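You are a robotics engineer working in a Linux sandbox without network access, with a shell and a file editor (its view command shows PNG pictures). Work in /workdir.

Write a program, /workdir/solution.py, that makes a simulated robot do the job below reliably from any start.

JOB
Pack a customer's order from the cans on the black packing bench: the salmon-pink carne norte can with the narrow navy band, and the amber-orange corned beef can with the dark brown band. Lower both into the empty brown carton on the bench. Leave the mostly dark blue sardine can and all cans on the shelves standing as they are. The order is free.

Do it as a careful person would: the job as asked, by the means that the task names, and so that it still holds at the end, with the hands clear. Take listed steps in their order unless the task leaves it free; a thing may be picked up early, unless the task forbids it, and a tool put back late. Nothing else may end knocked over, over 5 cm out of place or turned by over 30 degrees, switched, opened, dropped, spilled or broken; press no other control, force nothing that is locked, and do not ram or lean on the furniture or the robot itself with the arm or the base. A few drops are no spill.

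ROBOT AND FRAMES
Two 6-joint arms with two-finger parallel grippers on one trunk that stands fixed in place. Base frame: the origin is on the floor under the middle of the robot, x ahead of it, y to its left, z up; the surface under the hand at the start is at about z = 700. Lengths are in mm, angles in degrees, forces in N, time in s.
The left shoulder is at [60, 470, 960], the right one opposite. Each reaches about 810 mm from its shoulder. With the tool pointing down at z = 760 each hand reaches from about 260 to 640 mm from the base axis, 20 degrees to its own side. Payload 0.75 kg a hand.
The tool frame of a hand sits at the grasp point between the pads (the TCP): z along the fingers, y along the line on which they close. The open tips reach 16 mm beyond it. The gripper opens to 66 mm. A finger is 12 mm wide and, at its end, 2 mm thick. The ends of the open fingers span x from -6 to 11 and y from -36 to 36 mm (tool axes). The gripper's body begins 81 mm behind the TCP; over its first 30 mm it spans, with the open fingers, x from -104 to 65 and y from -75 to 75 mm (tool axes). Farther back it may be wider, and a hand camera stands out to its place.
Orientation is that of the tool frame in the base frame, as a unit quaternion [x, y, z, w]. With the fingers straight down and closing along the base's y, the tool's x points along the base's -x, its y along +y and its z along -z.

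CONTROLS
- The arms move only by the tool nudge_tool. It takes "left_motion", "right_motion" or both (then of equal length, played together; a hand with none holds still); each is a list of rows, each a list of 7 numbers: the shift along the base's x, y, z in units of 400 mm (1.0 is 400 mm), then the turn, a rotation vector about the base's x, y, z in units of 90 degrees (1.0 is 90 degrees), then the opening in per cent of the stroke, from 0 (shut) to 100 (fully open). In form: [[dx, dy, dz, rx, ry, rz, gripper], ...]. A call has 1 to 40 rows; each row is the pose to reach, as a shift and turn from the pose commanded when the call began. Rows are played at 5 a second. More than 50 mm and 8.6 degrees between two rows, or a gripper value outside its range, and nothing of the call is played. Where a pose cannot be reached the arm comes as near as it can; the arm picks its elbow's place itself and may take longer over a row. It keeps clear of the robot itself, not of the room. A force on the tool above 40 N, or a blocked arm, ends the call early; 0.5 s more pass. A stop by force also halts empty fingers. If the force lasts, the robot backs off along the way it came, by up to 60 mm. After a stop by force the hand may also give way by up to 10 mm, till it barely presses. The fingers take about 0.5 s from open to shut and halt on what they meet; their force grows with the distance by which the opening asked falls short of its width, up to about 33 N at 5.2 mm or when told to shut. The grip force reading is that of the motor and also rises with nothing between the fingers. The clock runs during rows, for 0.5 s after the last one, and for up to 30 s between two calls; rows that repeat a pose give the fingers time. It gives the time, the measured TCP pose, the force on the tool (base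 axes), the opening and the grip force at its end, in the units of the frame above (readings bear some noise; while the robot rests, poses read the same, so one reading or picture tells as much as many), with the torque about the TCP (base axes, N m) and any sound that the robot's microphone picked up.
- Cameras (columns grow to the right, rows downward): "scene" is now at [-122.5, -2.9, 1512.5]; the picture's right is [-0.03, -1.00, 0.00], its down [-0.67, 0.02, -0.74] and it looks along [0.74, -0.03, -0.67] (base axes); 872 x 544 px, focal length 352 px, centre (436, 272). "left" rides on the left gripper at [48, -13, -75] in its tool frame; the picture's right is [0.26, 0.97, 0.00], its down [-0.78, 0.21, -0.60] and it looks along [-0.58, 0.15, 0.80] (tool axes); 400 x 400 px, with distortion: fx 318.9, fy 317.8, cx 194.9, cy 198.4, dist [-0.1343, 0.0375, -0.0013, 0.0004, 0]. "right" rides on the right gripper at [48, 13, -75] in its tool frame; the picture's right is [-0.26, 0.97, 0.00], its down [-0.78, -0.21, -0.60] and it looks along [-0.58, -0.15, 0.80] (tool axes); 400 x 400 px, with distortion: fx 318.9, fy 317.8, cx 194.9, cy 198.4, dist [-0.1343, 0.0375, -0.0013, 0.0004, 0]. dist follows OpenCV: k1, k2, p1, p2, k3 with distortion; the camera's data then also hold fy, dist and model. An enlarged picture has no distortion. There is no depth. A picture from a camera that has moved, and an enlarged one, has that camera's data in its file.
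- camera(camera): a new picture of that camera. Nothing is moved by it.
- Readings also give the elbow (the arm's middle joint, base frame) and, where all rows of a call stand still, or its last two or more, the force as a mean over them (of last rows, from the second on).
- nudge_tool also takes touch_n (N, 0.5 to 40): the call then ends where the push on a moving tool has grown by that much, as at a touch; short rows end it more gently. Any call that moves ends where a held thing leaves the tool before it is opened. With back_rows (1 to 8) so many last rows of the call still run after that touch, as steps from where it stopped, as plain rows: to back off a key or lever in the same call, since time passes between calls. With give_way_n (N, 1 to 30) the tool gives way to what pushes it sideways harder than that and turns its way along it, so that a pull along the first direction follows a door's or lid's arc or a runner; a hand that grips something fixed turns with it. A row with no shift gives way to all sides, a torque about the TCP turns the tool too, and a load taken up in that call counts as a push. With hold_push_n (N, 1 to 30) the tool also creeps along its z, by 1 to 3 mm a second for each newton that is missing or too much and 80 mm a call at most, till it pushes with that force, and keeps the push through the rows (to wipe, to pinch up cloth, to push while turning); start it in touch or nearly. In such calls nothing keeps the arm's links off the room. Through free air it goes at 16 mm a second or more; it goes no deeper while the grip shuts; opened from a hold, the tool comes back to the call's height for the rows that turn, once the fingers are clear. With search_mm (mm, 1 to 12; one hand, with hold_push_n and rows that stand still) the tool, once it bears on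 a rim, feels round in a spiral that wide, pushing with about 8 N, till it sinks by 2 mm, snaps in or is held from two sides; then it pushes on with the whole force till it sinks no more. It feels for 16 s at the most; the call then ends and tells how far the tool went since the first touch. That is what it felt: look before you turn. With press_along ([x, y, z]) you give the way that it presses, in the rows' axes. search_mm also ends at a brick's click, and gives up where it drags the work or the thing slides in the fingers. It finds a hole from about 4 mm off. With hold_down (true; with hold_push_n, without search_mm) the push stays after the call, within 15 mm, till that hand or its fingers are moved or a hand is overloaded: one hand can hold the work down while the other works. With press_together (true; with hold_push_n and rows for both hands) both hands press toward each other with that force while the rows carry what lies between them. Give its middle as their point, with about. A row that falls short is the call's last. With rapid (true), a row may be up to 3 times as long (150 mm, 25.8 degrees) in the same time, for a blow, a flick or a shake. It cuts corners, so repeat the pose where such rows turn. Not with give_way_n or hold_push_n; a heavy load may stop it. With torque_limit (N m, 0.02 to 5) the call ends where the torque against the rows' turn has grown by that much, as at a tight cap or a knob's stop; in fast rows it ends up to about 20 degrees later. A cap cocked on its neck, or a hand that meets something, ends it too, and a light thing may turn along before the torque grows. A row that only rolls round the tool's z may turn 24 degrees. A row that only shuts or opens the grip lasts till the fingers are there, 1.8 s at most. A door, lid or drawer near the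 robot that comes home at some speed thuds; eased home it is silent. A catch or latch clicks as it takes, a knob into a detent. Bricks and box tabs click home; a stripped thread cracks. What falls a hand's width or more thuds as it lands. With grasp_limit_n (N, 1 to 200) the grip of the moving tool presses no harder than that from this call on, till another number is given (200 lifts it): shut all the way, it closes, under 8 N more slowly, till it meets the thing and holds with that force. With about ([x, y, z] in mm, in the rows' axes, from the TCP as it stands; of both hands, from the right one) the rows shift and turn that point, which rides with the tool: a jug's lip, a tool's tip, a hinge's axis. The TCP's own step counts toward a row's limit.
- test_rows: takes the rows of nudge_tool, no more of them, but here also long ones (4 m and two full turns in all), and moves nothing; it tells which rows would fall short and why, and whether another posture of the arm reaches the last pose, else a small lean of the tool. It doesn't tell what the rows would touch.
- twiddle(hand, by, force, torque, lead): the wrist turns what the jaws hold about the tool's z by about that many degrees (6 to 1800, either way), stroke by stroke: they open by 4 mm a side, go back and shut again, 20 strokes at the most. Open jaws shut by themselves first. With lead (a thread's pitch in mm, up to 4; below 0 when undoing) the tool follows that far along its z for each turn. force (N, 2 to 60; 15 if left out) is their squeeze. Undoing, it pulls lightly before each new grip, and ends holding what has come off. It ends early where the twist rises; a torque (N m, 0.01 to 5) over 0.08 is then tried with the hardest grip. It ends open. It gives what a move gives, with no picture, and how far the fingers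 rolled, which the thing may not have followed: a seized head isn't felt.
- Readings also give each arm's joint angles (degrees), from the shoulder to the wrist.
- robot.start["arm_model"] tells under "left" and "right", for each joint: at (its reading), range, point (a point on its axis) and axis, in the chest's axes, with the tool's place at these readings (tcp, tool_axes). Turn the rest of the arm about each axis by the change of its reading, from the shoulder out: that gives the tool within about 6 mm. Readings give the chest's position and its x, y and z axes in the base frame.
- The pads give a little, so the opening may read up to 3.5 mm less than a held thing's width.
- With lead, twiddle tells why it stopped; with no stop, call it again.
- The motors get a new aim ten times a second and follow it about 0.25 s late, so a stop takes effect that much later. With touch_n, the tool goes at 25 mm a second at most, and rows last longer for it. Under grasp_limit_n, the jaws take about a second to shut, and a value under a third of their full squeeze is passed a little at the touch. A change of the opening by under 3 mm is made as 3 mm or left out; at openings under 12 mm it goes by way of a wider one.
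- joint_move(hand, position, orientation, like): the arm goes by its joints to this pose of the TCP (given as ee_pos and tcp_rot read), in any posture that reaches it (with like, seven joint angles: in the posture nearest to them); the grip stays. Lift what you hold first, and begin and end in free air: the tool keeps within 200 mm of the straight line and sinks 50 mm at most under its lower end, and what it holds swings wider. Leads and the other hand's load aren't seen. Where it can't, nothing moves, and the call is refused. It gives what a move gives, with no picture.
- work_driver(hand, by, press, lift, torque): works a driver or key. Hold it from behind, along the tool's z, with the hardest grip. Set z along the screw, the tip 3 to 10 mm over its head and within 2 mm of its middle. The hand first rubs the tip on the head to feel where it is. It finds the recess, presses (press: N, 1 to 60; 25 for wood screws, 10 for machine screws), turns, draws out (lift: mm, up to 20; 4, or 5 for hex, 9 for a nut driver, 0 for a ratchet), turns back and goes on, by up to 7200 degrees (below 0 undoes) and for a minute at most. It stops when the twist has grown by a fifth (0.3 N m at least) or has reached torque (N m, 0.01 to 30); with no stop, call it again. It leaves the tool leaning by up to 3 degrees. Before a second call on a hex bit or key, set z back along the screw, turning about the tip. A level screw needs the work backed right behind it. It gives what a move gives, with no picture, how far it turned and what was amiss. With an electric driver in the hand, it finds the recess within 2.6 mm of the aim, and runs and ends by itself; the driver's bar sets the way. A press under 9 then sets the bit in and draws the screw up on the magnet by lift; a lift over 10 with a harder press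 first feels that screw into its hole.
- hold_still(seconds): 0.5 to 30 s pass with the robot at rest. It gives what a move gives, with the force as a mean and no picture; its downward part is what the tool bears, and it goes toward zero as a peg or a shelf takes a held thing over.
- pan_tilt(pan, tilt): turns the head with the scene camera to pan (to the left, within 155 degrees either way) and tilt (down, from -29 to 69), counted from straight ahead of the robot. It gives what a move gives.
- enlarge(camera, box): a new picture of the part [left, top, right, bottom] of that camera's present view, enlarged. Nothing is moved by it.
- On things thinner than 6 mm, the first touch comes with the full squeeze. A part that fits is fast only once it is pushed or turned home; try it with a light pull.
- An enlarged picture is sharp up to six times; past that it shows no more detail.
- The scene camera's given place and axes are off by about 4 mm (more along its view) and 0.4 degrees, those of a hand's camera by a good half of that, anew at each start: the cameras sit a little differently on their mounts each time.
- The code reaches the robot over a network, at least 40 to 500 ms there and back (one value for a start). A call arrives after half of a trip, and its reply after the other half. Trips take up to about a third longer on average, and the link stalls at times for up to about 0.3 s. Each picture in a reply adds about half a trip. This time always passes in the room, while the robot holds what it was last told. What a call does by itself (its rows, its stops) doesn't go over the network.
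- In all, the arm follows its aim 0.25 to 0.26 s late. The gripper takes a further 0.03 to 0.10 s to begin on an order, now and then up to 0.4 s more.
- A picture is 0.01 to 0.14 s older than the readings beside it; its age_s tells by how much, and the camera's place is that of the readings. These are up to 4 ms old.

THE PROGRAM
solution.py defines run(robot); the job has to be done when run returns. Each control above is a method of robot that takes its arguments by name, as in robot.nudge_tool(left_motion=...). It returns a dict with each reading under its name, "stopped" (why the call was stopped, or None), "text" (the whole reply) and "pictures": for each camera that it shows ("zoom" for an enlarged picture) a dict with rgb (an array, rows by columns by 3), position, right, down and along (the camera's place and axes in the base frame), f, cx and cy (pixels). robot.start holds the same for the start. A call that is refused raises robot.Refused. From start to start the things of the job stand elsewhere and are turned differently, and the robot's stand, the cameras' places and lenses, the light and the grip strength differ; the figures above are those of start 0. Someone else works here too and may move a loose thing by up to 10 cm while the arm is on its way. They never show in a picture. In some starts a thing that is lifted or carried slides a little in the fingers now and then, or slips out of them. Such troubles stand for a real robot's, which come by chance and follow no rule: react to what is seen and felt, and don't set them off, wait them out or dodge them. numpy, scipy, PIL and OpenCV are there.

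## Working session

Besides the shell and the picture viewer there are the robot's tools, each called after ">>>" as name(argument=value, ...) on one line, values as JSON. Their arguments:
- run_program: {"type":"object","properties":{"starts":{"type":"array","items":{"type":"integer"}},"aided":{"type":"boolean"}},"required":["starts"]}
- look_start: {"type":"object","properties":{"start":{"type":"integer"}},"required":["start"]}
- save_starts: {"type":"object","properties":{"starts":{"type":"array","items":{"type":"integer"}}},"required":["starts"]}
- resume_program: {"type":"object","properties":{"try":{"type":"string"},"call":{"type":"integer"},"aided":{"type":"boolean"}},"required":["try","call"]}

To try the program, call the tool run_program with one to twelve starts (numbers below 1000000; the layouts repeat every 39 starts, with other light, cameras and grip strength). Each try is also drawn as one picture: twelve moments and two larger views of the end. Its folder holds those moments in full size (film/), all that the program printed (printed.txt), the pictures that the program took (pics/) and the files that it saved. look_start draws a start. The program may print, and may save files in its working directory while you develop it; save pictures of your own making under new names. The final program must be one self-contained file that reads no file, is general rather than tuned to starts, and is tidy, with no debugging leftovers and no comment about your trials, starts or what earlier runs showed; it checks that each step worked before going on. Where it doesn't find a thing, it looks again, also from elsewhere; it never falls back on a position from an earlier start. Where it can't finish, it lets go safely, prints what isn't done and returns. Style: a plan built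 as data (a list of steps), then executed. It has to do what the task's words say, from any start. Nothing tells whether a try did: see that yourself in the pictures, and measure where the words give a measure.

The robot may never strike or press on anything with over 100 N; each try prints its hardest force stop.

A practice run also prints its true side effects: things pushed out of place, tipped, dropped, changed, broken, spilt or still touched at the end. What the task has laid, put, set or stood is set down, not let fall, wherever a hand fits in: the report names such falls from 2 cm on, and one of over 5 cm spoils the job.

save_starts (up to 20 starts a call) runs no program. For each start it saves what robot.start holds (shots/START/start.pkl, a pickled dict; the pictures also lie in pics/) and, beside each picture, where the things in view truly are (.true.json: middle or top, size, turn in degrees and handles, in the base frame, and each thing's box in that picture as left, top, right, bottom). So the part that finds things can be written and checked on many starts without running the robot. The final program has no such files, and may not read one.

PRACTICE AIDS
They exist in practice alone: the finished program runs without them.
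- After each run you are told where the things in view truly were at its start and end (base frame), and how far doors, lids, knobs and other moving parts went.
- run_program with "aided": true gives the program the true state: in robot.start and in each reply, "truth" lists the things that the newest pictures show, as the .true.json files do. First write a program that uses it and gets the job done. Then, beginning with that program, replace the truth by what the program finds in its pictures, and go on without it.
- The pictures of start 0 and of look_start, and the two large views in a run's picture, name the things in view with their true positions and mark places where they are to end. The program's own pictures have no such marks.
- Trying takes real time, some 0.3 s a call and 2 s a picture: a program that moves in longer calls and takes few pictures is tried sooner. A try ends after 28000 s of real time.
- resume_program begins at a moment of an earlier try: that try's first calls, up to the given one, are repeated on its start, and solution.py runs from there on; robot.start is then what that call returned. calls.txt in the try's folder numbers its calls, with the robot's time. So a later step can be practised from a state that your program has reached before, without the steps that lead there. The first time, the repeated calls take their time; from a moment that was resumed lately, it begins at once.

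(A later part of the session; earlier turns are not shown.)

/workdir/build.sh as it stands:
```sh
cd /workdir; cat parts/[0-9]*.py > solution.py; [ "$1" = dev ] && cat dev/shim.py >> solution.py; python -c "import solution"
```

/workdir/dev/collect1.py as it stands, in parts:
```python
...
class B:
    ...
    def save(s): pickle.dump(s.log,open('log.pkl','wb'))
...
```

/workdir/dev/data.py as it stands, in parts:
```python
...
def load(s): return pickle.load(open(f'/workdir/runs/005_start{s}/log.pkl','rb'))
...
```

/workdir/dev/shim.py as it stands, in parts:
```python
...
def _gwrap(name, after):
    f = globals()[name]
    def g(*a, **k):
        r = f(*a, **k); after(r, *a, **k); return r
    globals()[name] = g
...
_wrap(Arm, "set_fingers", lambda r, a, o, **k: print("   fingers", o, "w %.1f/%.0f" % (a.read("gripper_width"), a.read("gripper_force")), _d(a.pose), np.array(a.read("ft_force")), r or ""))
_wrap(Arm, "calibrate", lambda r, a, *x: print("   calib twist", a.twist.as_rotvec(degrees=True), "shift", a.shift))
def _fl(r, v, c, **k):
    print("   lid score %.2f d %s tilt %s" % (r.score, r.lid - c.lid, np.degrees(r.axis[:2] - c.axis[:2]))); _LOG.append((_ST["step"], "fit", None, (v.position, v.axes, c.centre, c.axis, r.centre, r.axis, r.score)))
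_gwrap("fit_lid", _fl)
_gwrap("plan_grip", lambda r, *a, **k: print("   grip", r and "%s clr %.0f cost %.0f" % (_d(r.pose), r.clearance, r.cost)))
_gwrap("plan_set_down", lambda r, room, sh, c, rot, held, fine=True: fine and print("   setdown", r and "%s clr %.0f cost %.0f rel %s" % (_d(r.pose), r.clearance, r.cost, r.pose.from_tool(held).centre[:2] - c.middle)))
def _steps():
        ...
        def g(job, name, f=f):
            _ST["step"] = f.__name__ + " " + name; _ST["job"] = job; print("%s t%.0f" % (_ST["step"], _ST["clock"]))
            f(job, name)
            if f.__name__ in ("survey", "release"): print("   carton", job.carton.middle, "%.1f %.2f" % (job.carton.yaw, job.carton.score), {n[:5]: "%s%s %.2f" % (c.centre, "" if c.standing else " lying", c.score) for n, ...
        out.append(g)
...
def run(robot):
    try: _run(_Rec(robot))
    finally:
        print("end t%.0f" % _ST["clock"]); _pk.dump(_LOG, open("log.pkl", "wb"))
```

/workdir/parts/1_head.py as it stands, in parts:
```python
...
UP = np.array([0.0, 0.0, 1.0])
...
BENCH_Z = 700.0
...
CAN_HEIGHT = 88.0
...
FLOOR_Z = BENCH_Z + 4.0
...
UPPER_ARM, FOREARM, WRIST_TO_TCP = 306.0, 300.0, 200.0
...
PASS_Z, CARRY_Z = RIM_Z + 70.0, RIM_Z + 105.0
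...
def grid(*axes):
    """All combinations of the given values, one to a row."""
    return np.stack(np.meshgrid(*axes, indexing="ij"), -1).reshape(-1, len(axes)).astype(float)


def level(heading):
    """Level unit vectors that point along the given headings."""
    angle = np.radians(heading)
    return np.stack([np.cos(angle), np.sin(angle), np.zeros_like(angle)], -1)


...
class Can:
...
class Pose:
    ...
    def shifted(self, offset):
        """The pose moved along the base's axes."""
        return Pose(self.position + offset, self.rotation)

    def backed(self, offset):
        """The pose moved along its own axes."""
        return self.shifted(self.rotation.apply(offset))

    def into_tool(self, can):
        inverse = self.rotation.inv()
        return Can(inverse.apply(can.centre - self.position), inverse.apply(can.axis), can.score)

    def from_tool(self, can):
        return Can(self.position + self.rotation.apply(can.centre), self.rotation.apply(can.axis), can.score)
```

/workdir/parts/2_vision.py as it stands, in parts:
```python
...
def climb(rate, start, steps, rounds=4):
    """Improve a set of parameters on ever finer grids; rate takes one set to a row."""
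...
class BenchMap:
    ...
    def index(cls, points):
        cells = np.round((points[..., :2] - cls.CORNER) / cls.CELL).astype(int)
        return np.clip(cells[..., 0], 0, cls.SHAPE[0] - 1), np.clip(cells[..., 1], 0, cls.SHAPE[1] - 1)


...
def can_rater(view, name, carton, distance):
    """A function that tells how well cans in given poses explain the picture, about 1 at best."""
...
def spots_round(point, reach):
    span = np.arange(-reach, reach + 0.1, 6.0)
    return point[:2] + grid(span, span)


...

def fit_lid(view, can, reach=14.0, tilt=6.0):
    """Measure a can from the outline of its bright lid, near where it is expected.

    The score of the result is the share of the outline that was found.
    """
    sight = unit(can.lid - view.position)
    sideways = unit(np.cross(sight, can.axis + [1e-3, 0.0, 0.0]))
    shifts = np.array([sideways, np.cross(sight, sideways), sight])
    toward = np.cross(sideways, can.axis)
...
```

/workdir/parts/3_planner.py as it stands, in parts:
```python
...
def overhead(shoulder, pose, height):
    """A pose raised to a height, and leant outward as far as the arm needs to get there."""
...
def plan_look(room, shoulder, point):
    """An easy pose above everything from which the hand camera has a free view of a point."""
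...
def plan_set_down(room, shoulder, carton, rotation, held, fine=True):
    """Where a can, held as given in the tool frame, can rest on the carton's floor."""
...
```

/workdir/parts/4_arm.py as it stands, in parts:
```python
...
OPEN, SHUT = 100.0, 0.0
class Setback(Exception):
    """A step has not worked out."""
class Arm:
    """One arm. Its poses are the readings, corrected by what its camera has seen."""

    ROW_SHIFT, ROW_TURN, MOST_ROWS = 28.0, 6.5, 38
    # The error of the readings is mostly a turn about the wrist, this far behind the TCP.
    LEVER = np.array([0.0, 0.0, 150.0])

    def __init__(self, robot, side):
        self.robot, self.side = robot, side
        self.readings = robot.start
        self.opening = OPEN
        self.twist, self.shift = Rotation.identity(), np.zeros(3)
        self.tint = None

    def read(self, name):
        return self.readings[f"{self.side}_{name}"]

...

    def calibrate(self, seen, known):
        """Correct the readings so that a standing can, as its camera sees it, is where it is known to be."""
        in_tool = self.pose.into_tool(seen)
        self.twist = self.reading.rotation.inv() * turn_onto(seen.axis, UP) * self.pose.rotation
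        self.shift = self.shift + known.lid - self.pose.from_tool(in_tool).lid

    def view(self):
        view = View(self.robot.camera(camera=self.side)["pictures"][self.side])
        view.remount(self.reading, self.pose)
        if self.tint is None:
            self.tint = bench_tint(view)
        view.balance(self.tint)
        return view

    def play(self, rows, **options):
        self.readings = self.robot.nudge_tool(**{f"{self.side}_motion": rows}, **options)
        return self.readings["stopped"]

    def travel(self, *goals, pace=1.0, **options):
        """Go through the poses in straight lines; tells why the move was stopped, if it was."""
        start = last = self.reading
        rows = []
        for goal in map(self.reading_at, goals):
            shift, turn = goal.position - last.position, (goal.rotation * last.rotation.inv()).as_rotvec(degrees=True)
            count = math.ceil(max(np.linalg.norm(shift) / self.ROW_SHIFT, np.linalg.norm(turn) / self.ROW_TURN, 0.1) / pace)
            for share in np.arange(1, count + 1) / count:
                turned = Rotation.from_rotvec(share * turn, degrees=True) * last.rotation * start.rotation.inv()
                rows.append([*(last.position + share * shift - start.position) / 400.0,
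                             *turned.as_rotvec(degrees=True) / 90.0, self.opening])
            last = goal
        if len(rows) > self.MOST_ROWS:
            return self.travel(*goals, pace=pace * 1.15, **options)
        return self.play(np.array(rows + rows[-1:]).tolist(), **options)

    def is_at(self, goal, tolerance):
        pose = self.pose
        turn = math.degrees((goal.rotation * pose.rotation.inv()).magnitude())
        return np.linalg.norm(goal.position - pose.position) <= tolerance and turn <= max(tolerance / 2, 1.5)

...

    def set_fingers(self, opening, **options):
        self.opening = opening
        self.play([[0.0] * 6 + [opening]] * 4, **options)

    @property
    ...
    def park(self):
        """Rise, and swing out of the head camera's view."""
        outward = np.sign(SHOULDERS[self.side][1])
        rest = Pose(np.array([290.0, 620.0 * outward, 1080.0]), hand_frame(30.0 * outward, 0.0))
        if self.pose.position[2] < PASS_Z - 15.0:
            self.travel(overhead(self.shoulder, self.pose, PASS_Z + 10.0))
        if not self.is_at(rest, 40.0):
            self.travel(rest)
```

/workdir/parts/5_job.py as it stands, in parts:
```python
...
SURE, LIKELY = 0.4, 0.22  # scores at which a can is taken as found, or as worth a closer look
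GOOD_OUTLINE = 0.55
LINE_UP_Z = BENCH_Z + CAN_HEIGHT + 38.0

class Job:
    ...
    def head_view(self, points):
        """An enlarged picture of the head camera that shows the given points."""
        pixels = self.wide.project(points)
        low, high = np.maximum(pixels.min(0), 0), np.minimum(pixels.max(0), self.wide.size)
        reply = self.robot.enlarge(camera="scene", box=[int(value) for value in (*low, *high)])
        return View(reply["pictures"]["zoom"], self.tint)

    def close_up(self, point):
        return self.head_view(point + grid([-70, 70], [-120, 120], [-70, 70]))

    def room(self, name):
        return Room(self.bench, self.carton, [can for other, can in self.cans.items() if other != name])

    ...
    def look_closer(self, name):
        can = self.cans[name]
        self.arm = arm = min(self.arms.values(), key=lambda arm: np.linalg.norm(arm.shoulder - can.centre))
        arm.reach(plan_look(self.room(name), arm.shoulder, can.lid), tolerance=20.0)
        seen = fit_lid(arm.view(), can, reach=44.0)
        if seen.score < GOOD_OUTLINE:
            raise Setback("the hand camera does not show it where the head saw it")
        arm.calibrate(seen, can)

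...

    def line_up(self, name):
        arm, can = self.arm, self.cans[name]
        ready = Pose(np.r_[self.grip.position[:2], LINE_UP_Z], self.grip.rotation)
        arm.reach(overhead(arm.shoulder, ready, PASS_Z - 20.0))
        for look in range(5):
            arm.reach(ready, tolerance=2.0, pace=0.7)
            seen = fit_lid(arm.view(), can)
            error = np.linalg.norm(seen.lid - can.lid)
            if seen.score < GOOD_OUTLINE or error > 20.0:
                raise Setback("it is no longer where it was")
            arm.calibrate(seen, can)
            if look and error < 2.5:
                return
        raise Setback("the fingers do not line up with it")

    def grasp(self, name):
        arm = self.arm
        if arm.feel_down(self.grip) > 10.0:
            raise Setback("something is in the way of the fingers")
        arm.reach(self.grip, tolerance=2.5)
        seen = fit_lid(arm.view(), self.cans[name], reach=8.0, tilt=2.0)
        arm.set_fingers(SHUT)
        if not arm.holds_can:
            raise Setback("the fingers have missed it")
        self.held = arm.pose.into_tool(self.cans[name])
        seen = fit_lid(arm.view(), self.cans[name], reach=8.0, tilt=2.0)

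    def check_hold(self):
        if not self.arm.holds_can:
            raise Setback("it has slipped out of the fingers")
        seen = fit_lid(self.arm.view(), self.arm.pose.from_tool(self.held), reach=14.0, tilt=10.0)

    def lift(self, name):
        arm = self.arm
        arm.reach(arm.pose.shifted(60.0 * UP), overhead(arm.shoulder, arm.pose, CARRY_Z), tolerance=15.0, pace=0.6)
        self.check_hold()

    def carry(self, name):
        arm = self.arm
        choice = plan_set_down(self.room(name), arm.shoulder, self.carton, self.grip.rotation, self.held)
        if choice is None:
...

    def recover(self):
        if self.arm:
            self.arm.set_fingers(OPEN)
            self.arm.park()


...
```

```bash
cd /workdir; head -150 runs/006_start9/printed.txt | cut -c1-200; grep -o "stopped in row.*" runs/006_start9/calls.txt | head -3
```

```text
survey carne norte can t0
   t4.6 go [ 290.  620. 1080.] az30 l0 err [-4.  -2.   5.4] F [-9.  -7.5 -6.6] w 65.9/0  
   t9.7 go [ 290. -620. 1080.] az-30 l0 err [-3.1  1.9  3.1] F [-8.3  7.2 -7.3] w 65.9/0  
   carton [437.4  20.1] -0.6 1.20 {'sardi': '[551.5 481.5 744. ] 0.61', 'corne': '[ 593. -308.  744.] 0.44', 'carne': '[523.5 307.5 744. ] 0.71'}
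look_closer carne norte can t11
   t23.6 go [446.6 335.5 943. ] az-20 l10 err [ 0.6  3.8 -2.3] F [-16.2   4.9  -2.5] w 65.9/0  
   lid score 0.98 d [-11.    8.1   5.5] tilt [ 2.1 -3.1]
   calib twist [ 2.2 -3.   0.4] shift [ 0.4  7.6 -8.3]
choose_grip carne norte can t24
   grip [523.  308.2 777.1] az-55 l15 clr 28 cost 13
line_up carne norte can t24
   t27.9 go [523.  308.2 923. ] az-55 l15 err [-2.5  0.1 -0.6] F [-14.7   4.1  -1. ] w 65.9/0  
   t30.1 go [523.  308.2 826. ] az-55 l15 err [ 5.2 -1.3  5.2] F [2.9 0.6 6.3] w 65.9/0  
   t31.5 go [523.  308.2 826. ] az-55 l15 err [0.6 0.  0.9] F [2.5 0.  4.5] w 65.9/0  
   lid score 0.88 d [-7.3  0.8 -5.8] tilt [1.1 0. ]
   calib twist [ 1.2 -3.6  0.6] shift [ 3.9  6.7 -2.8]
   t33.6 go [523.  308.2 826. ] az-55 l15 err [-1.8 -0.8 -1.7] F [ 3.1 -0.5  6.1] w 65.9/0  
   t35.1 go [523.  308.2 826. ] az-55 l15 err [-2.1  0.3 -2.3] F [-7.1  1.3  2.2] w 65.9/0  
   t36.6 go [523.  308.2 826. ] az-55 l15 err [-1.7  2.8 -1.6] F [-15.6   5.4   1.4] w 65.9/0  
   t38.2 go [523.  308.2 826. ] az-55 l15 err [ 0.6 -0.2 -0.1] F [-10.    3.3   2.9] w 65.9/0  
   lid score 0.98 d [ 0.1 -0.8  0.2] tilt [ 0.5 -0.3]
   calib twist [ 1.  -4.1  0.6] shift [ 2.3  8.4 -3.4]
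grasp carne norte can t38
   t42.3 go [523.  308.2 777.1] az-55 l15 err [2.5 0.3 3.4] F [1.8 0.7 4.3] w 65.9/0 7.0 
   t43.7 go [523.  308.2 777.1] az-55 l15 err [ 0.9 -0.6  0.3] F [2.2 1.5 5.8] w 65.9/0  
   lid score 0.92 d [ 0.3 -0.8  0.1] tilt [-0.3  0.4]
   fingers 0.0 w 52.3/21 [523.1 307.8 776.7] az-55 l15 [-9.1  2.   4.4] 
   lid score 0.88 d [ 0.7 -1.   0.1] tilt [-0.2  0.5]
lift carne norte can t47
   t51.2 go [523.1 307.8 978. ] az-55 l15 err [ -0.9  -0.2 -26.6] F [  1.5   0.8 -11.2] w 52.3/21  
   t52.7 go [523.1 307.8 978. ] az-55 l15 err [ 1.6 -0.5  0.2] F [ 1.9 -0.5 -9.7] w 52.3/21  
   lid score 0.77 d [-0.2 -0.3  0.8] tilt [-1.5  1.1]
carry carne norte can t53
   setdown [437.7  80.2 780.8] az-35 l15 clr 20 cost 5 rel [ 0.7 60. ]
   t58.7 go [412.7  80.5 978. ] az-35 l15 err [-2.   1.5 20.1] F [-11.4  15.3  -5.8] w 52.3/21  
   t60.1 go [412.7  80.5 978. ] az-35 l15 err [ 1.  -1.   5.6] F [ 1.7 -2.9  5. ] w 52.3/21  
   lid score 0.90 d [ 0.4 -0.5 -0.6] tilt [-1.7  1.4]
lower carne norte can t60
   t65.4 go [437.7  80.2 880.8] az-35 l15 err [-3.5  1.1 -5.7] F [-11.7  12.9   0.3] w 52.3/21  
   t66.8 go [437.7  80.2 880.8] az-35 l15 err [-0.3  0.4 -4.6] F [-9.9 10.6 -1.3] w 52.3/21  
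   t68.2 go [437.7  80.2 880.8] az-35 l15 err [ 1.2 -1.4 -0.2] F [-12.6  13.1  -3.7] w 52.3/21  
   lid score 0.90 d [ 0.4 -0.6  0.1] tilt [-1.9  1.5]
   t75.7 go [437.7  80.2 760.8] az-35 l15 err [ 4.1 -1.6 21.2] F [ 3.  -2.8 -1.5] w 52.3/20 7.0 stopped in row 5 (left hand): the force on the tool changed by as much
release carne norte can t76
   lid score 0.90 d [-0.9  0.1  0. ] tilt [-1.6  1.1]
   fingers 100.0 w 65.9/0 [440.   79.4 781.8] az-35 l16 [-0.4 -0.1 -1.7] 
   t80.7 go [440.   79.4 836.8] az-35 l16 err [ -3.3   3.7 -18.4] F [ 1.7 -2.  -8.5] w 65.9/0  
   t82.1 go [440.   79.4 836.8] az-35 l16 err [ 0.3 -0.2 -0.2] F [ 4.5 -5.  -7.4] w 65.9/0  
   lid score 0.97 d [-0.7 -1.   0.2] tilt [-3.4 -1.7]
   t85.1 go [440.3  79.2 953. ] az-35 l16 err [ 5.7 -4.9 -1.2] F [-0.1 -0.5 -8.9] w 65.9/0  
   t90.5 go [ 290.  620. 1080.] az30 l0 err [-0.1 -3.9 28.9] F [ -8.4  -5.6 -10.1] w 65.9/0  
   carton [437.4  20.1] -0.6 1.20 {'sardi': '[551.5 481.5 744. ] 0.61', 'corne': '[ 593. -308.  744.] 0.44', 'carne': '[444.7  78.3 748.3] 0.97'}
survey corned beef can t90
   carton [437.8  20.1] -0.5 1.21 {'carne': '[444.7  78.3 748.3] 0.97', 'sardi': '[551.5 481.5 744. ] 0.57', 'corne': '[ 593.  -307.5  744. ] 0.43'}
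look_closer corned beef can t93
   t103.3 go [ 516.1 -335.5  943. ] az20 l10 err [-1.4 -4.4 -2. ] F [-20.5  -6.6  -4. ] w 65.9/0  
   lid score 0.93 d [  1.2 -18.    4.8] tilt [-0.1  4.8]
   calib twist [-4.5 -1.5 -0.8] shift [-0.6 -6.8 -6.2]
choose_grip corned beef can t103
   grip [ 592.1 -307.8  777.1] az20 l15 clr 32 cost 20
line_up corned beef can t103
   t106.9 go [ 592.1 -307.8  923. ] az20 l15 err [3.3 1.9 5. ] F [3.5 0.7 6.2] w 65.9/0  
   t108.3 go [ 592.1 -307.8  923. ] az20 l15 err [ 0.1  0.3 -1.7] F [4.5 1.5 5.5] w 65.9/0  
   t110.5 go [ 592.1 -307.8  826. ] az20 l15 err [-0.7  0.4  1.1] F [4.6 0.7 5.7] w 65.9/0  
   lid score 0.97 d [-3.2 10.2 -2.6] tilt [-0.  -4.1]
   calib twist [-0.8 -0.1 -1.8] shift [ 2.7 -3.5 -2.4]
   t112.7 go [ 592.1 -307.8  826. ] az20 l15 err [-2.1 -0.3 -6.9] F [8.5 3.4 2.7] w 65.9/0  
   t114.1 go [ 592.1 -307.8  826. ] az20 l15 err [-4.2 -1.9 -7.6] F [-3.5 -1.  -1.1] w 65.9/0  
   t115.5 go [ 592.1 -307.8  826. ] az20 l15 err [-0.3 -2.2 -4. ] F [-8.7 -3.7 -5.4] w 65.9/0  
   t117.0 go [ 592.1 -307.8  826. ] az20 l15 err [-0.1 -1.2 -3.4] F [-7.1 -3.1 -5. ] w 65.9/0  
   t118.4 go [ 592.1 -307.8  826. ] az20 l15 err [-0.3  1.  -2.6] F [ 7.8  2.6 -5. ] w 65.9/0  
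   lid score 0.97 d [-1.3  0.2 -0.6] tilt [ 0.3 -0.3]
   calib twist [-0.4 -0.3 -1.9] shift [ 3.  -2.9 -2. ]
grasp corned beef can t118
   t120.9 go [ 592.1 -307.8  777.1] az20 l15 err [ 5.4  2.7 48.7] F [ 6.   1.5 -1.1] w 65.9/0 7.0 stopped in row 1 (right hand): the force on the tool changed by as muc
   t124.5 go [ 592.1 -307.8  777.1] az20 l15 err [ 1.3  2.2 10.5] F [-5.3 -2.1 -0.7] w 65.9/0 7.0 stopped in row 3 (right hand): the force on the tool changed by as muc
The corned beef can: something is in the way of the fingers.
   fingers 100.0 w 65.9/0 [ 593.5 -305.5  787.8] az20 l16 [-4.1 -1.1 -0.7] 
   t128.8 go [ 593.5 -305.5  953. ] az20 l16 err [  3.1   1.2 -18. ] F [-1.4 -0.1 -8.6] w 65.9/0  
   t133.4 go [ 290. -620. 1080.] az-30 l0 err [ 3.8  0.9 19.4] F [ 1.8  0.2 -9.8] w 65.9/0  
survey corned beef can t133
   carton [437.8  20.1] -0.6 1.21 {'carne': '[444.7  78.3 748.3] 0.97', 'sardi': '[551.5 481.5 744. ] 0.57', 'corne': '[ 593. -308.  744.] 0.43'}
look_closer corned beef can t135
   t145.5 go [ 516.1 -336.   943. ] az20 l10 err [-3.3 -2.1  4.7] F [-19.6  -7.2  -4.4] w 65.9/0  
   lid score 0.95 d [  3.9 -16.    3.9] tilt [0.6 3.9]
   calib twist [-3.9 -2.1 -2.4] shift [-4.  -7.7 -7.7]
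choose_grip corned beef can t146
   grip [ 592.1 -308.3  777.1] az20 l15 clr 32 cost 21
line_up corned beef can t146
   t149.1 go [ 592.1 -308.3  923. ] az20 l15 err [-1.4  0.2  1.2] F [-11.9  -4.5   0.9] w 65.9/0  
   t151.6 go [ 592.1 -308.3  826. ] az20 l15 err [1.2 0.3 3.6] F [4.9 1.8 6.1] w 65.9/0  
   t153.0 go [ 592.1 -308.3  826. ] az20 l15 err [ 0.2 -0.1 -0.1] F [3.8 2.1 4.8] w 65.9/0  
   lid score 0.98 d [-4.2  8.3 -3.8] tilt [-0.9 -3.2]
   calib twist [-1.2 -0.2 -3.1] shift [ 3.3 -5.5 -2.4]
   t155.2 go [ 592.1 -308.3  826. ] az20 l15 err [-1.7  1.1 -8.3] F [10.2  3.7  1.3] w 65.9/0  
   t156.5 go [ 592.1 -308.3  826. ] az20 l15 err [ -3.4  -0.9 -12.3] F [18.4  7.1 -4.4] w 65.9/0  
   t158.0 go [ 592.1 -308.3  826. ] az20 l15 err [-1.9 -1.2 -5.7] F [11.7  3.9 -7.1] w 65.9/0  
   t159.4 go [ 592.1 -308.3  826. ] az20 l15 err [-1.1 -0.9 -0.7] F [ 6.8  3.5 -6.7] w 65.9/0  
   lid score 0.93 d [-0.6  0.1 -0.6] tilt [0. 0.]
   calib twist [-1.3 -0.3 -3.1] shift [ 3.8 -5.7 -1.8]
grasp corned beef can t159
   t162.3 go [ 592.1 -308.3  777.1] az20 l15 err [ 5.8  0.5 50.7] F [-6.6 -2.3 -0.7] w 65.9/0 7.0 stopped in row 2 (right hand): the force on the tool changed by as muc
   t163.9 go [ 592.1 -308.3  777.1] az20 l15 err [ 4.6  0.1 49.2] F [-12.6  -3.4  -2.2] w 65.9/0 7.0 stopped in row 1 (right hand): the force on the tool changed by as muc
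   t167.1 go [ 592.1 -308.3  777.1] az20 l15 err [ 3.6  0.9 13.3] F [4.5 1.6 4.8] w 65.9/0 11.0 
The corned beef can: something is in the way of the fingers.
   fingers 100.0 w 65.9/0 [ 595.3 -307.8  789.7] az20 l16 [2.6 0.7 4.3] 
   t171.4 go [ 595.3 -307.8  953. ] az20 l16 err [ -1.8  -0.6 -29.2] F [-1.2 -0.4 -8.5] w 65.9/0  
   t176.1 go [ 290. -620. 1080.] az-30 l0 err [ 4.4  2.5 20.8] F [ 3.3 -1.8 -6.3] w 65.9/0  
survey corned beef can t176
   carton [437.8  20.1] -0.6 1.21 {'carne': '[444.7  78.3 748.3] 0.97', 'sardi': '[551.5 481.5 744. ] 0.57', 'corne': '[ 593.  -307.5  744. ] 0.44'}
look_closer corned beef can t178
   t188.2 go [ 516.1 -335.5  943. ] az20 l10 err [-3.3 -2.1  5. ] F [-21.2  -7.3  -4.3] w 65.9/0  
   lid score 0.90 d [  3.2 -12.4   3.7] tilt [-0.2  3.1]
   calib twist [-4.2 -1.1 -3.6] shift [ 1.6 -9.7 -6.3]
choose_grip corned beef can t188
   grip [ 592.1 -307.8  777.1] az20 l15 clr 32 cost 20
line_up corned beef can t188
   t191.7 go [ 592.1 -307.8  923. ] az20 l15 err [-0.7 -0.2  2.9] F [1.3 0.  4.7] w 65.9/0  
   t194.1 go [ 592.1 -307.8  826. ] az20 l15 err [1.8 1.5 0.7] F [4.7 0.9 5.9] w 65.9/0  
   t195.5 go [ 592.1 -307.8  826. ] az20 l15 err [ 0.5  1.1 -0.6] F [2.6 1.2 4.8] w 65.9/0  
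   lid score 0.92 d [-2.3  5.3 -3.4] tilt [ 0.  -2.9]
   calib twist [-1.5 -0.2 -4.3] shift [ 3.8 -5.6 -2.2]
   t197.7 go [ 592.1 -307.8  826. ] az20 l15 err [-1.3 -1.1 -2.8] F [7.5 1.6 4. ] w 65.9/0  
   t199.3 go [ 592.1 -307.8  826. ] az20 l15 err [-0.6 -0.5 -4.2] F [8.2 2.1 2.8] w 65.9/0  
   t200.7 go [ 592.1 -307.8  826. ] az20 l15 err [-0.7 -0.5 -4.7] F [13.5  4.1  0. ] w 65.9/0  
   t202.1 go [ 592.1 -307.8  826. ] az20 l15 err [-1.9 -0.2 -6.6] F [14.9  4.5 -3.2] w 65.9/0  
   t203.5 go [ 592.1 -307.8  826. ] az20 l15 err [-3.  -0.2 -5.1] F [12.4  3.9 -5.5] w 65.9/0  
   lid score 0.87 d [-0.1  0.  -0.2] tilt [ 0.  -0.1]
   calib twist [-1.4 -0.2 -4.3] shift [ 3.8 -5.2 -2. ]
grasp corned beef can t204
   t206.8 go [ 592.1 -307.8  777.1] az20 l15 err [ 4.7  2.1 36.2] F [ 1.2  0.5 -2.2] w 65.9/0 7.0 stopped in row 2 (right hand): the force on the tool changed by as muc
   t208.5 go [ 592.1 -307.8  777.1] az20 l15 err [ 5.6  2.4 35.9] F [ 6.3  2.  -0.3] w 65.9/0 7.0 stopped in row 1 (right hand): the force on the tool changed by as muc
   t210.4 go [ 592.1 -307.8  777.1] az20 l15 err [ 2.1  1.6 30.1] F [-13.2  -3.2  -2. ] w 65.9/0 11.0 stopped in row 2 (right hand): the force on the tool changed by as muc
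The corned beef can: something is in the way of the fingers.
   fingers 100.0 w 65.9/0 [ 593.8 -306.5  807.9] az20 l16 [-13.1  -2.6  -2.1] 
   t214.7 go [ 593.8 -306.5  953. ] az20 l16 err [  2.2  -0.1 -15.6] F [-1.6 -0.3 -9. ] w 65.9/0  
   t219.3 go [ 290. -620. 1080.] az-30 l0 err [ 7.3  1.7 19.6] F [ 2.5  0.3 -8.6] w 65.9/0  
end t219
```

```bash
cd /workdir; cat > dev/show.py <<'E'
import sys,pickle,numpy as np,cv2
from PIL import Image
def logs(run): return pickle.load(open(f'/workdir/runs/{run}/log.pkl','rb'))
def tile(ims,cols,out,h=None):
    if h: ims=[np.array(Image.fromarray(i).resize((round(i.shape[1]*h/i.shape[0]),h),Image.LANCZOS)) for i in ims]
    rows=[np.hstack(ims[i:i+cols]) for i in range(0,len(ims),cols)]; w=max(r.shape[1] for r in rows)
    Image.fromarray(np.vstack([np.pad(r,((0,0),(0,w-r.shape[1]),(0,0))) for r in rows])).save(out)
if __name__=='__main__':
    run,kind,steps,cols,h=sys.argv[1:6]; ims=[]
    for st,n,k,r in logs(run):
        if n==kind and any(x in st for x in steps.split(',')):
            im=list(r['pictures'].values())[0]['rgb'].copy(); cv2.putText(im,st[:14],(4,im.shape[0]-8),0,.6,(0,255,0),2); ims.append(im)
    tile(ims[:int(sys.argv[6]) if len(sys.argv)>6 else 99],int(cols),'/workdir/pics/'+('a' if kind=='camera' else 'b')+'.png',int(h))
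E
python dev/show.py 006_start9 camera look,line,grasp,lift,carry,lower,release 4 340 12; python dev/show.py 006_start9 enlarge carry,lower,release 2 420
```

```text
(no output)
```

View /workdir/pics/a.png

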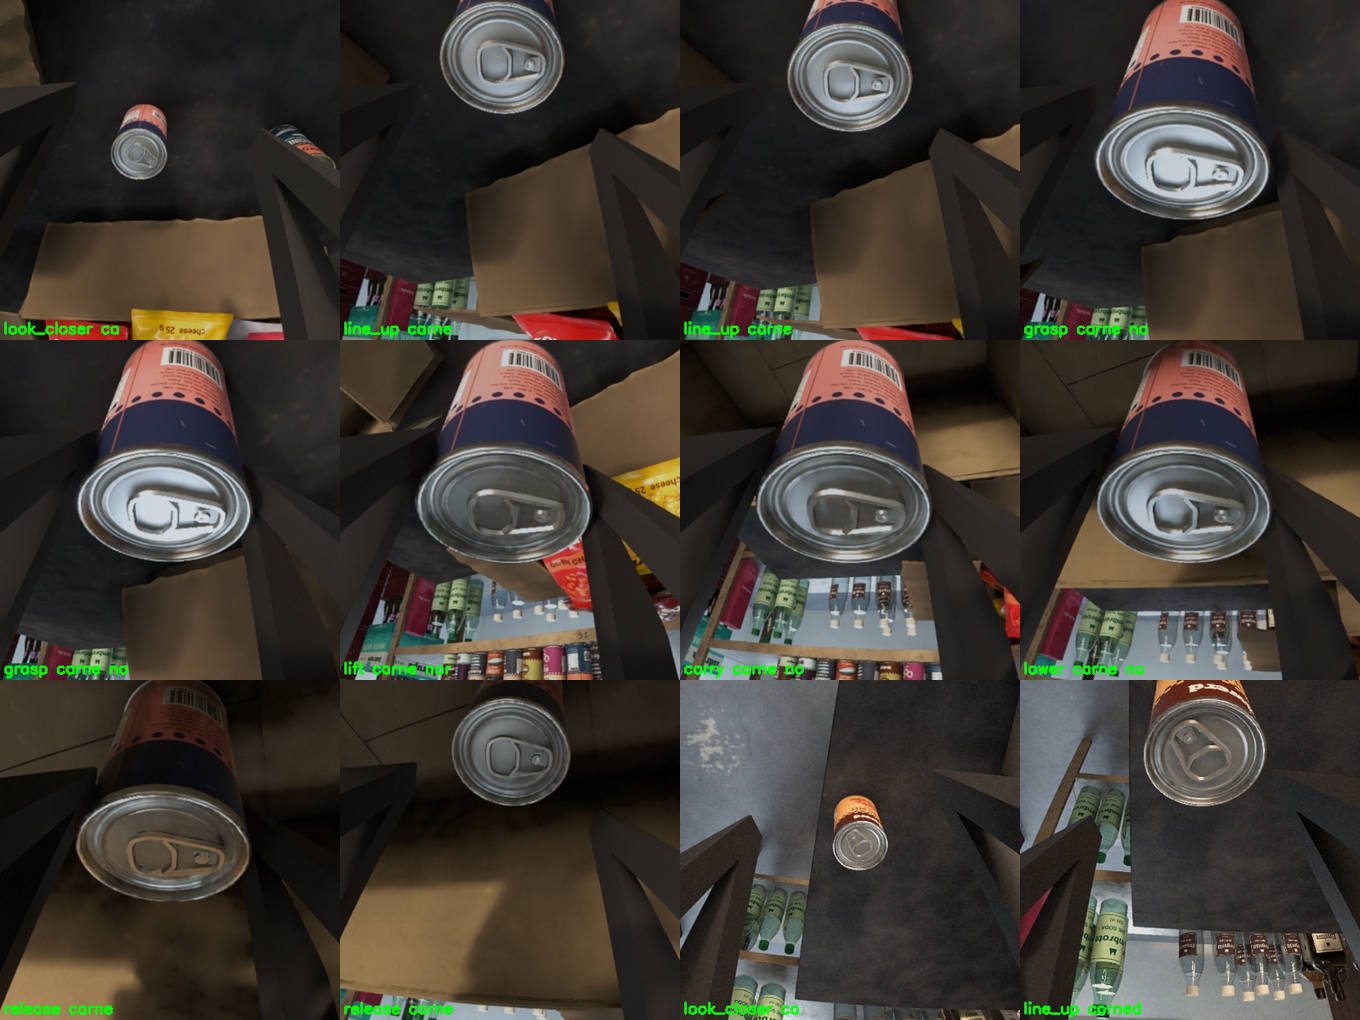

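View /workdir/pics/b.png

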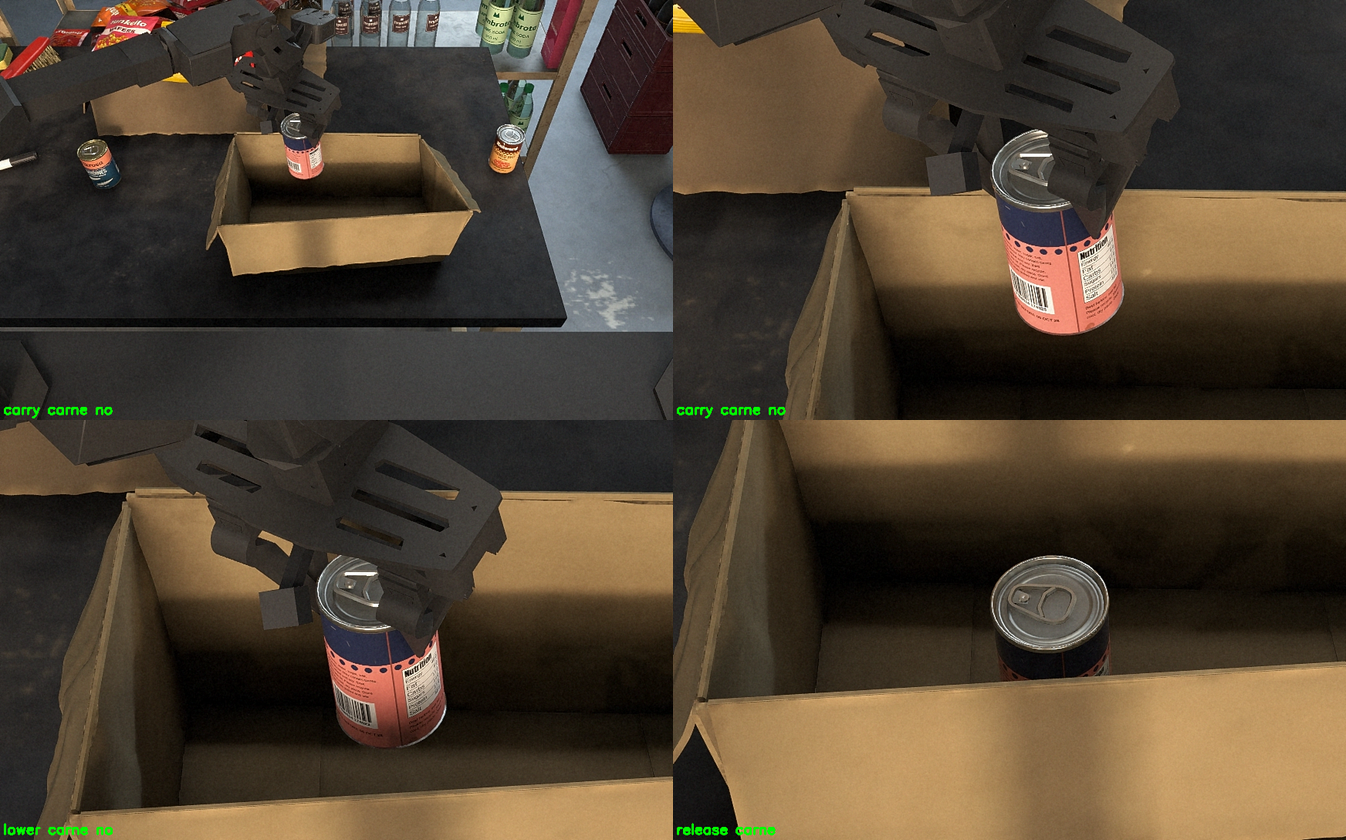

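```bash
cd /workdir; python - <<'E'
p='parts/4_arm.py'; s=open(p).read()
s=s.replace('''    # The error of the readings is mostly a turn about the wrist, this far behind the TCP.
    LEVER = np.array([0.0, 0.0, 150.0])
''','''    # The error of the readings is taken as a shift of the wrist and a twist about it.
    LEVER = np.array([0.0, 0.0, WRIST_TO_TCP])
''')
a=s.index("    def calibrate("); b=s.index("    def view(")
s=s[:a]+'''    def calibrate(self, seen, known, tilt_doubt):
        """Correct the readings so that a can, seen from the present pose, comes to lie where it is known to be."""
        in_tool, twist, shift = self.pose.into_tool(seen), self.twist, self.shift

        def misses(change):
            self.twist, self.shift = twist * Rotation.from_rotvec(change[:3], degrees=True), shift + change[3:]
            can = self.pose.from_tool(in_tool)
            return np.r_[(can.lid - known.lid) / 0.3, np.degrees(can.axis - known.axis) / tilt_doubt,
                         change[:3] / 2.5, change[3:] / 6.0]

        misses(least_squares(misses, np.zeros(6)).x)

    def forget_calibration(self):
        self.twist, self.shift = Rotation.identity(), np.zeros(3)

'''+s[b:]
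s=s.replace('''        self.twist, self.shift = Rotation.identity(), np.zeros(3)
        self.tint = None
''','''        self.tint = None
        self.forget_calibration()
''')
a=s.index("    def is_at("); b=s.index("    def set_fingers(")
s=s[:a]+'''    def off(self, goal):
        """How far the hand is beside a pose, above it and turned from it."""
        pose = self.pose
        return (np.linalg.norm(pose.position[:2] - goal.position[:2]), pose.position[2] - goal.position[2],
                math.degrees((goal.rotation * pose.rotation.inv()).magnitude()))

    def steer(self, goal, rise):
        """One short move onto a pose's vertical. Small turns are left out: they only stir up the joints' friction."""
        pose = self.pose
        rotation = goal.rotation if self.off(goal)[2] > 2.5 else pose.rotation
        return self.travel(Pose(np.r_[goal.position[:2], pose.position[2] + rise], rotation))

    def reach(self, *goals, tolerance=6.0, pace=1.0):
        """Go through free air to the last pose, and make up for how far the soft joints trail."""
        stopped = self.travel(*goals, pace=pace)
        for _ in range(5):
            beside, above, turn = self.off(goals[-1])
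            if stopped or (beside < tolerance and abs(above) < 9.0 and turn < 4.0):
                break
            stopped = self.steer(goals[-1], -above if abs(above) > 6.0 else 0.0)
        beside, above, _ = self.off(goals[-1])
        if stopped or math.hypot(beside, above) > tolerance + 15.0:
            raise Setback(f"the {self.side} arm did not get where it was sent")

    def sink(self, goal, step):
        """Go down in short steps, to a pose or till something bears the hand; tells how far above the pose it ends.

        The force reading is mostly friction, so it counts only where the hand has stopped following.
        """
        limit = 14.0
        for _ in range(30):
            beside, above, _ = self.off(goal)
            if above < 2.0 and beside < 3.0:
                break
            drop = np.clip(above, 0.0, step if beside < 4.0 else 2.0)
            stopped = self.steer(goal, -drop)
            push = self.read("ft_force")[2]
            if drop > 3.0 and above - self.off(goal)[1] > 0.7 * drop:
                limit = push + 4.0
            elif stopped or push > limit:
                break
        return self.off(goal)[1]

'''+s[b:]
s=s.replace('''    def set_fingers(self, opening, **options):
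        self.opening = opening
        self.play([[0.0] * 6 + [opening]] * 4, **options)
''','''    def set_fingers(self, opening, ease=0.0):
        """Open or shut, after easing the hand up by so much."""
        rows = [[0.0, 0.0, ease / 400.0, 0.0, 0.0, 0.0, width] for width in [self.opening] * 2 + [opening] * 4]
        self.opening = opening
        self.play(rows)
''')
s=s.replace("if not self.is_at(rest, 40.0):","if np.linalg.norm(self.pose.position - rest.position) > 60.0:")
s=s.replace('''    def play(self, rows, **options):
        self.readings = self.robot.nudge_tool(**{f"{self.side}_motion": rows}, **options)''','''    def play(self, rows):
        self.readings = self.robot.nudge_tool(**{f"{self.side}_motion": rows})''')
s=s.replace("def travel(self, *goals, pace=1.0, **options):","def travel(self, *goals, pace=1.0):").replace("pace=pace * 1.15, **options)","pace=pace * 1.15)").replace(".tolist(), **options)",".tolist())")
open(p,'w').write(s)

p='parts/5_job.py'; s=open(p).read()
s=s.replace("CAN_HEIGHT + 38.0","CAN_HEIGHT + 37.0")
s=s.replace('''        arm.reach(plan_look(''','''        arm.forget_calibration()
        arm.reach(plan_look(''')
s=s.replace('''head saw it")
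        arm.calibrate(seen, can)''','''head saw it")
        arm.calibrate(seen, can, tilt_doubt=3.0)''')
a=s.index("    def line_up("); b=s.index("    def recover(")
s=s[:a]+'''    def line_up(self, name):
        arm, can = self.arm, self.cans[name]
        # A little to the camera's side, so that the whole lid is in its picture.
        ready = self.grip.backed([10.0, 0.0, 0.0])
        ready.position[2] = LINE_UP_Z
        arm.reach(overhead(arm.shoulder, ready, PASS_Z - 20.0))
        for look in range(5):
            arm.reach(ready, tolerance=3.0, pace=0.7)
            seen = fit_lid(arm.view(), can)
            error = np.linalg.norm(seen.lid - can.lid)
            if seen.score < GOOD_OUTLINE or error > 20.0:
                raise Setback("it is no longer where it was")
            arm.calibrate(seen, can, tilt_doubt=0.8)
            if look and error < 3.0:
                return
        raise Setback("the fingers do not line up with it")

    def grasp(self, name):
        arm, can = self.arm, self.cans[name]
        if arm.sink(self.grip, step=13.0) > 6.0:
            raise Setback("something is in the way of the fingers")
        seen = fit_lid(arm.view(), can, reach=8.0, tilt=2.0)
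        arm.set_fingers(SHUT)
        self.held = arm.pose.into_tool(can)
        self.check_hold()

    def check_hold(self):
        arm = self.arm
        if not arm.holds_can:
            raise Setback("it is not in the fingers")
        seen = fit_lid(arm.view(), arm.pose.from_tool(self.held), reach=14.0, tilt=10.0)
        if seen.score > GOOD_OUTLINE:
            self.held = arm.pose.into_tool(seen)

    def sight_held(self, name):
        """Correct the arm's readings by where the head camera shows the held can."""
        believed = self.arm.pose.from_tool(self.held)
        seen = follow_can(self.close_up(believed.centre), name, self.carton, believed)
        if seen.score > LIKELY:
            self.arm.calibrate(believed, seen, tilt_doubt=30.0)

    def lift(self, name):
        arm = self.arm
        arm.reach(arm.pose.shifted(60.0 * UP), overhead(arm.shoulder, arm.pose, CARRY_Z), tolerance=15.0, pace=0.6)
        self.check_hold()

    def carry(self, name):
        arm = self.arm
        choice = plan_set_down(self.room(name), arm.shoulder, self.carton, self.grip.rotation, self.held)
        if choice is None:
            raise Setback("the carton is out of reach")
        self.set_down = choice.pose
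        hover = self.set_down.shifted(-25.0 * level(self.carton.yaw))
        arm.reach(overhead(arm.shoulder, hover, CARRY_Z), tolerance=10.0, pace=0.7)
        self.check_hold()
        self.head_view(grid([250, 800], [-520, 560], [BENCH_Z]))
        self.sight_held(name)

    def lower(self, name):
        arm = self.arm
        entry = self.set_down.shifted(100.0 * UP)
        arm.reach(entry.shifted(35.0 * UP - 25.0 * level(self.carton.yaw)), entry, tolerance=5.0, pace=0.5)
        self.check_hold()
        self.sight_held(name)
        short = arm.sink(self.set_down.shifted(14.0 * UP), step=18.0) + 14.0
        if short < 20.0:
            short = arm.sink(self.set_down.shifted(-25.0 * UP), step=5.0) - 25.0
        if short > 15.0:
            raise Setback("something is in the way in the carton")

    def release(self, name):
        arm = self.arm
        self.check_hold()
        expected = Can(np.r_[arm.pose.from_tool(self.held).centre[:2], FLOOR_Z + CAN_HEIGHT / 2], UP)
        arm.set_fingers(OPEN, ease=6.0)
        arm.reach(arm.pose.shifted(45.0 * UP), tolerance=15.0, pace=0.4)
        seen = fit_lid(arm.view(), expected)
        if seen.score < GOOD_OUTLINE:
            raise Setback("it does not stand where it was put")
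        self.cans[name] = seen
        self.packed.add(name)
        arm.park()
        self.close_up(seen.centre)

'''+s[b:]
open(p,'w').write(s)

p='parts/2_vision.py'; s=open(p).read()
s=s.replace('''def fit_lid(''','''def follow_can(view, name, carton, can, reach=36.0):
    """Find a can near where it is expected, taking its height and its axis as known."""
    rate = can_rater(view, name, carton, np.linalg.norm(can.centre - view.position))

    def rate_spots(spots):
        return rate(np.c_[spots, np.full(len(spots), can.centre[2])], np.tile(can.axis, (len(spots), 1)))

    spots = spots_round(can.centre, reach)
    spot, score = climb(rate_spots, spots[rate_spots(spots).argmax()], (3, 3))
    return Can(np.r_[spot, can.centre[2]], can.axis, score)


def fit_lid(''')
open(p,'w').write(s)
p='dev/shim.py'; s=open(p).read()
s=s.replace('lambda r, a, *x: print("   calib','lambda r, a, *x, **k: print("   calib')
s=s.replace('_gwrap("fit_lid", _fl)','_gwrap("fit_lid", _fl)\n_gwrap("follow_can", lambda r, v, n, c, can, **k: print("   head score %.2f d %s" % (r.score, r.centre - can.centre)))')
s=s.replace('print("end t%.0f" % _ST["clock"]);','print("end t%.0f" % _ST["clock"]); print(" " * 1500 + "\\n" * 0 + "|".join(_ST.get("notes", [])));')
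s=s.replace("            f(job, name)\n","            try: f(job, name)\n            except Setback as e: _ST.setdefault('notes', []).append('%s: %s' % (_ST['step'][:14], e)); raise\n")
open(p,'w').write(s)
E
sh build.sh dev
```

```text
(no output)
```

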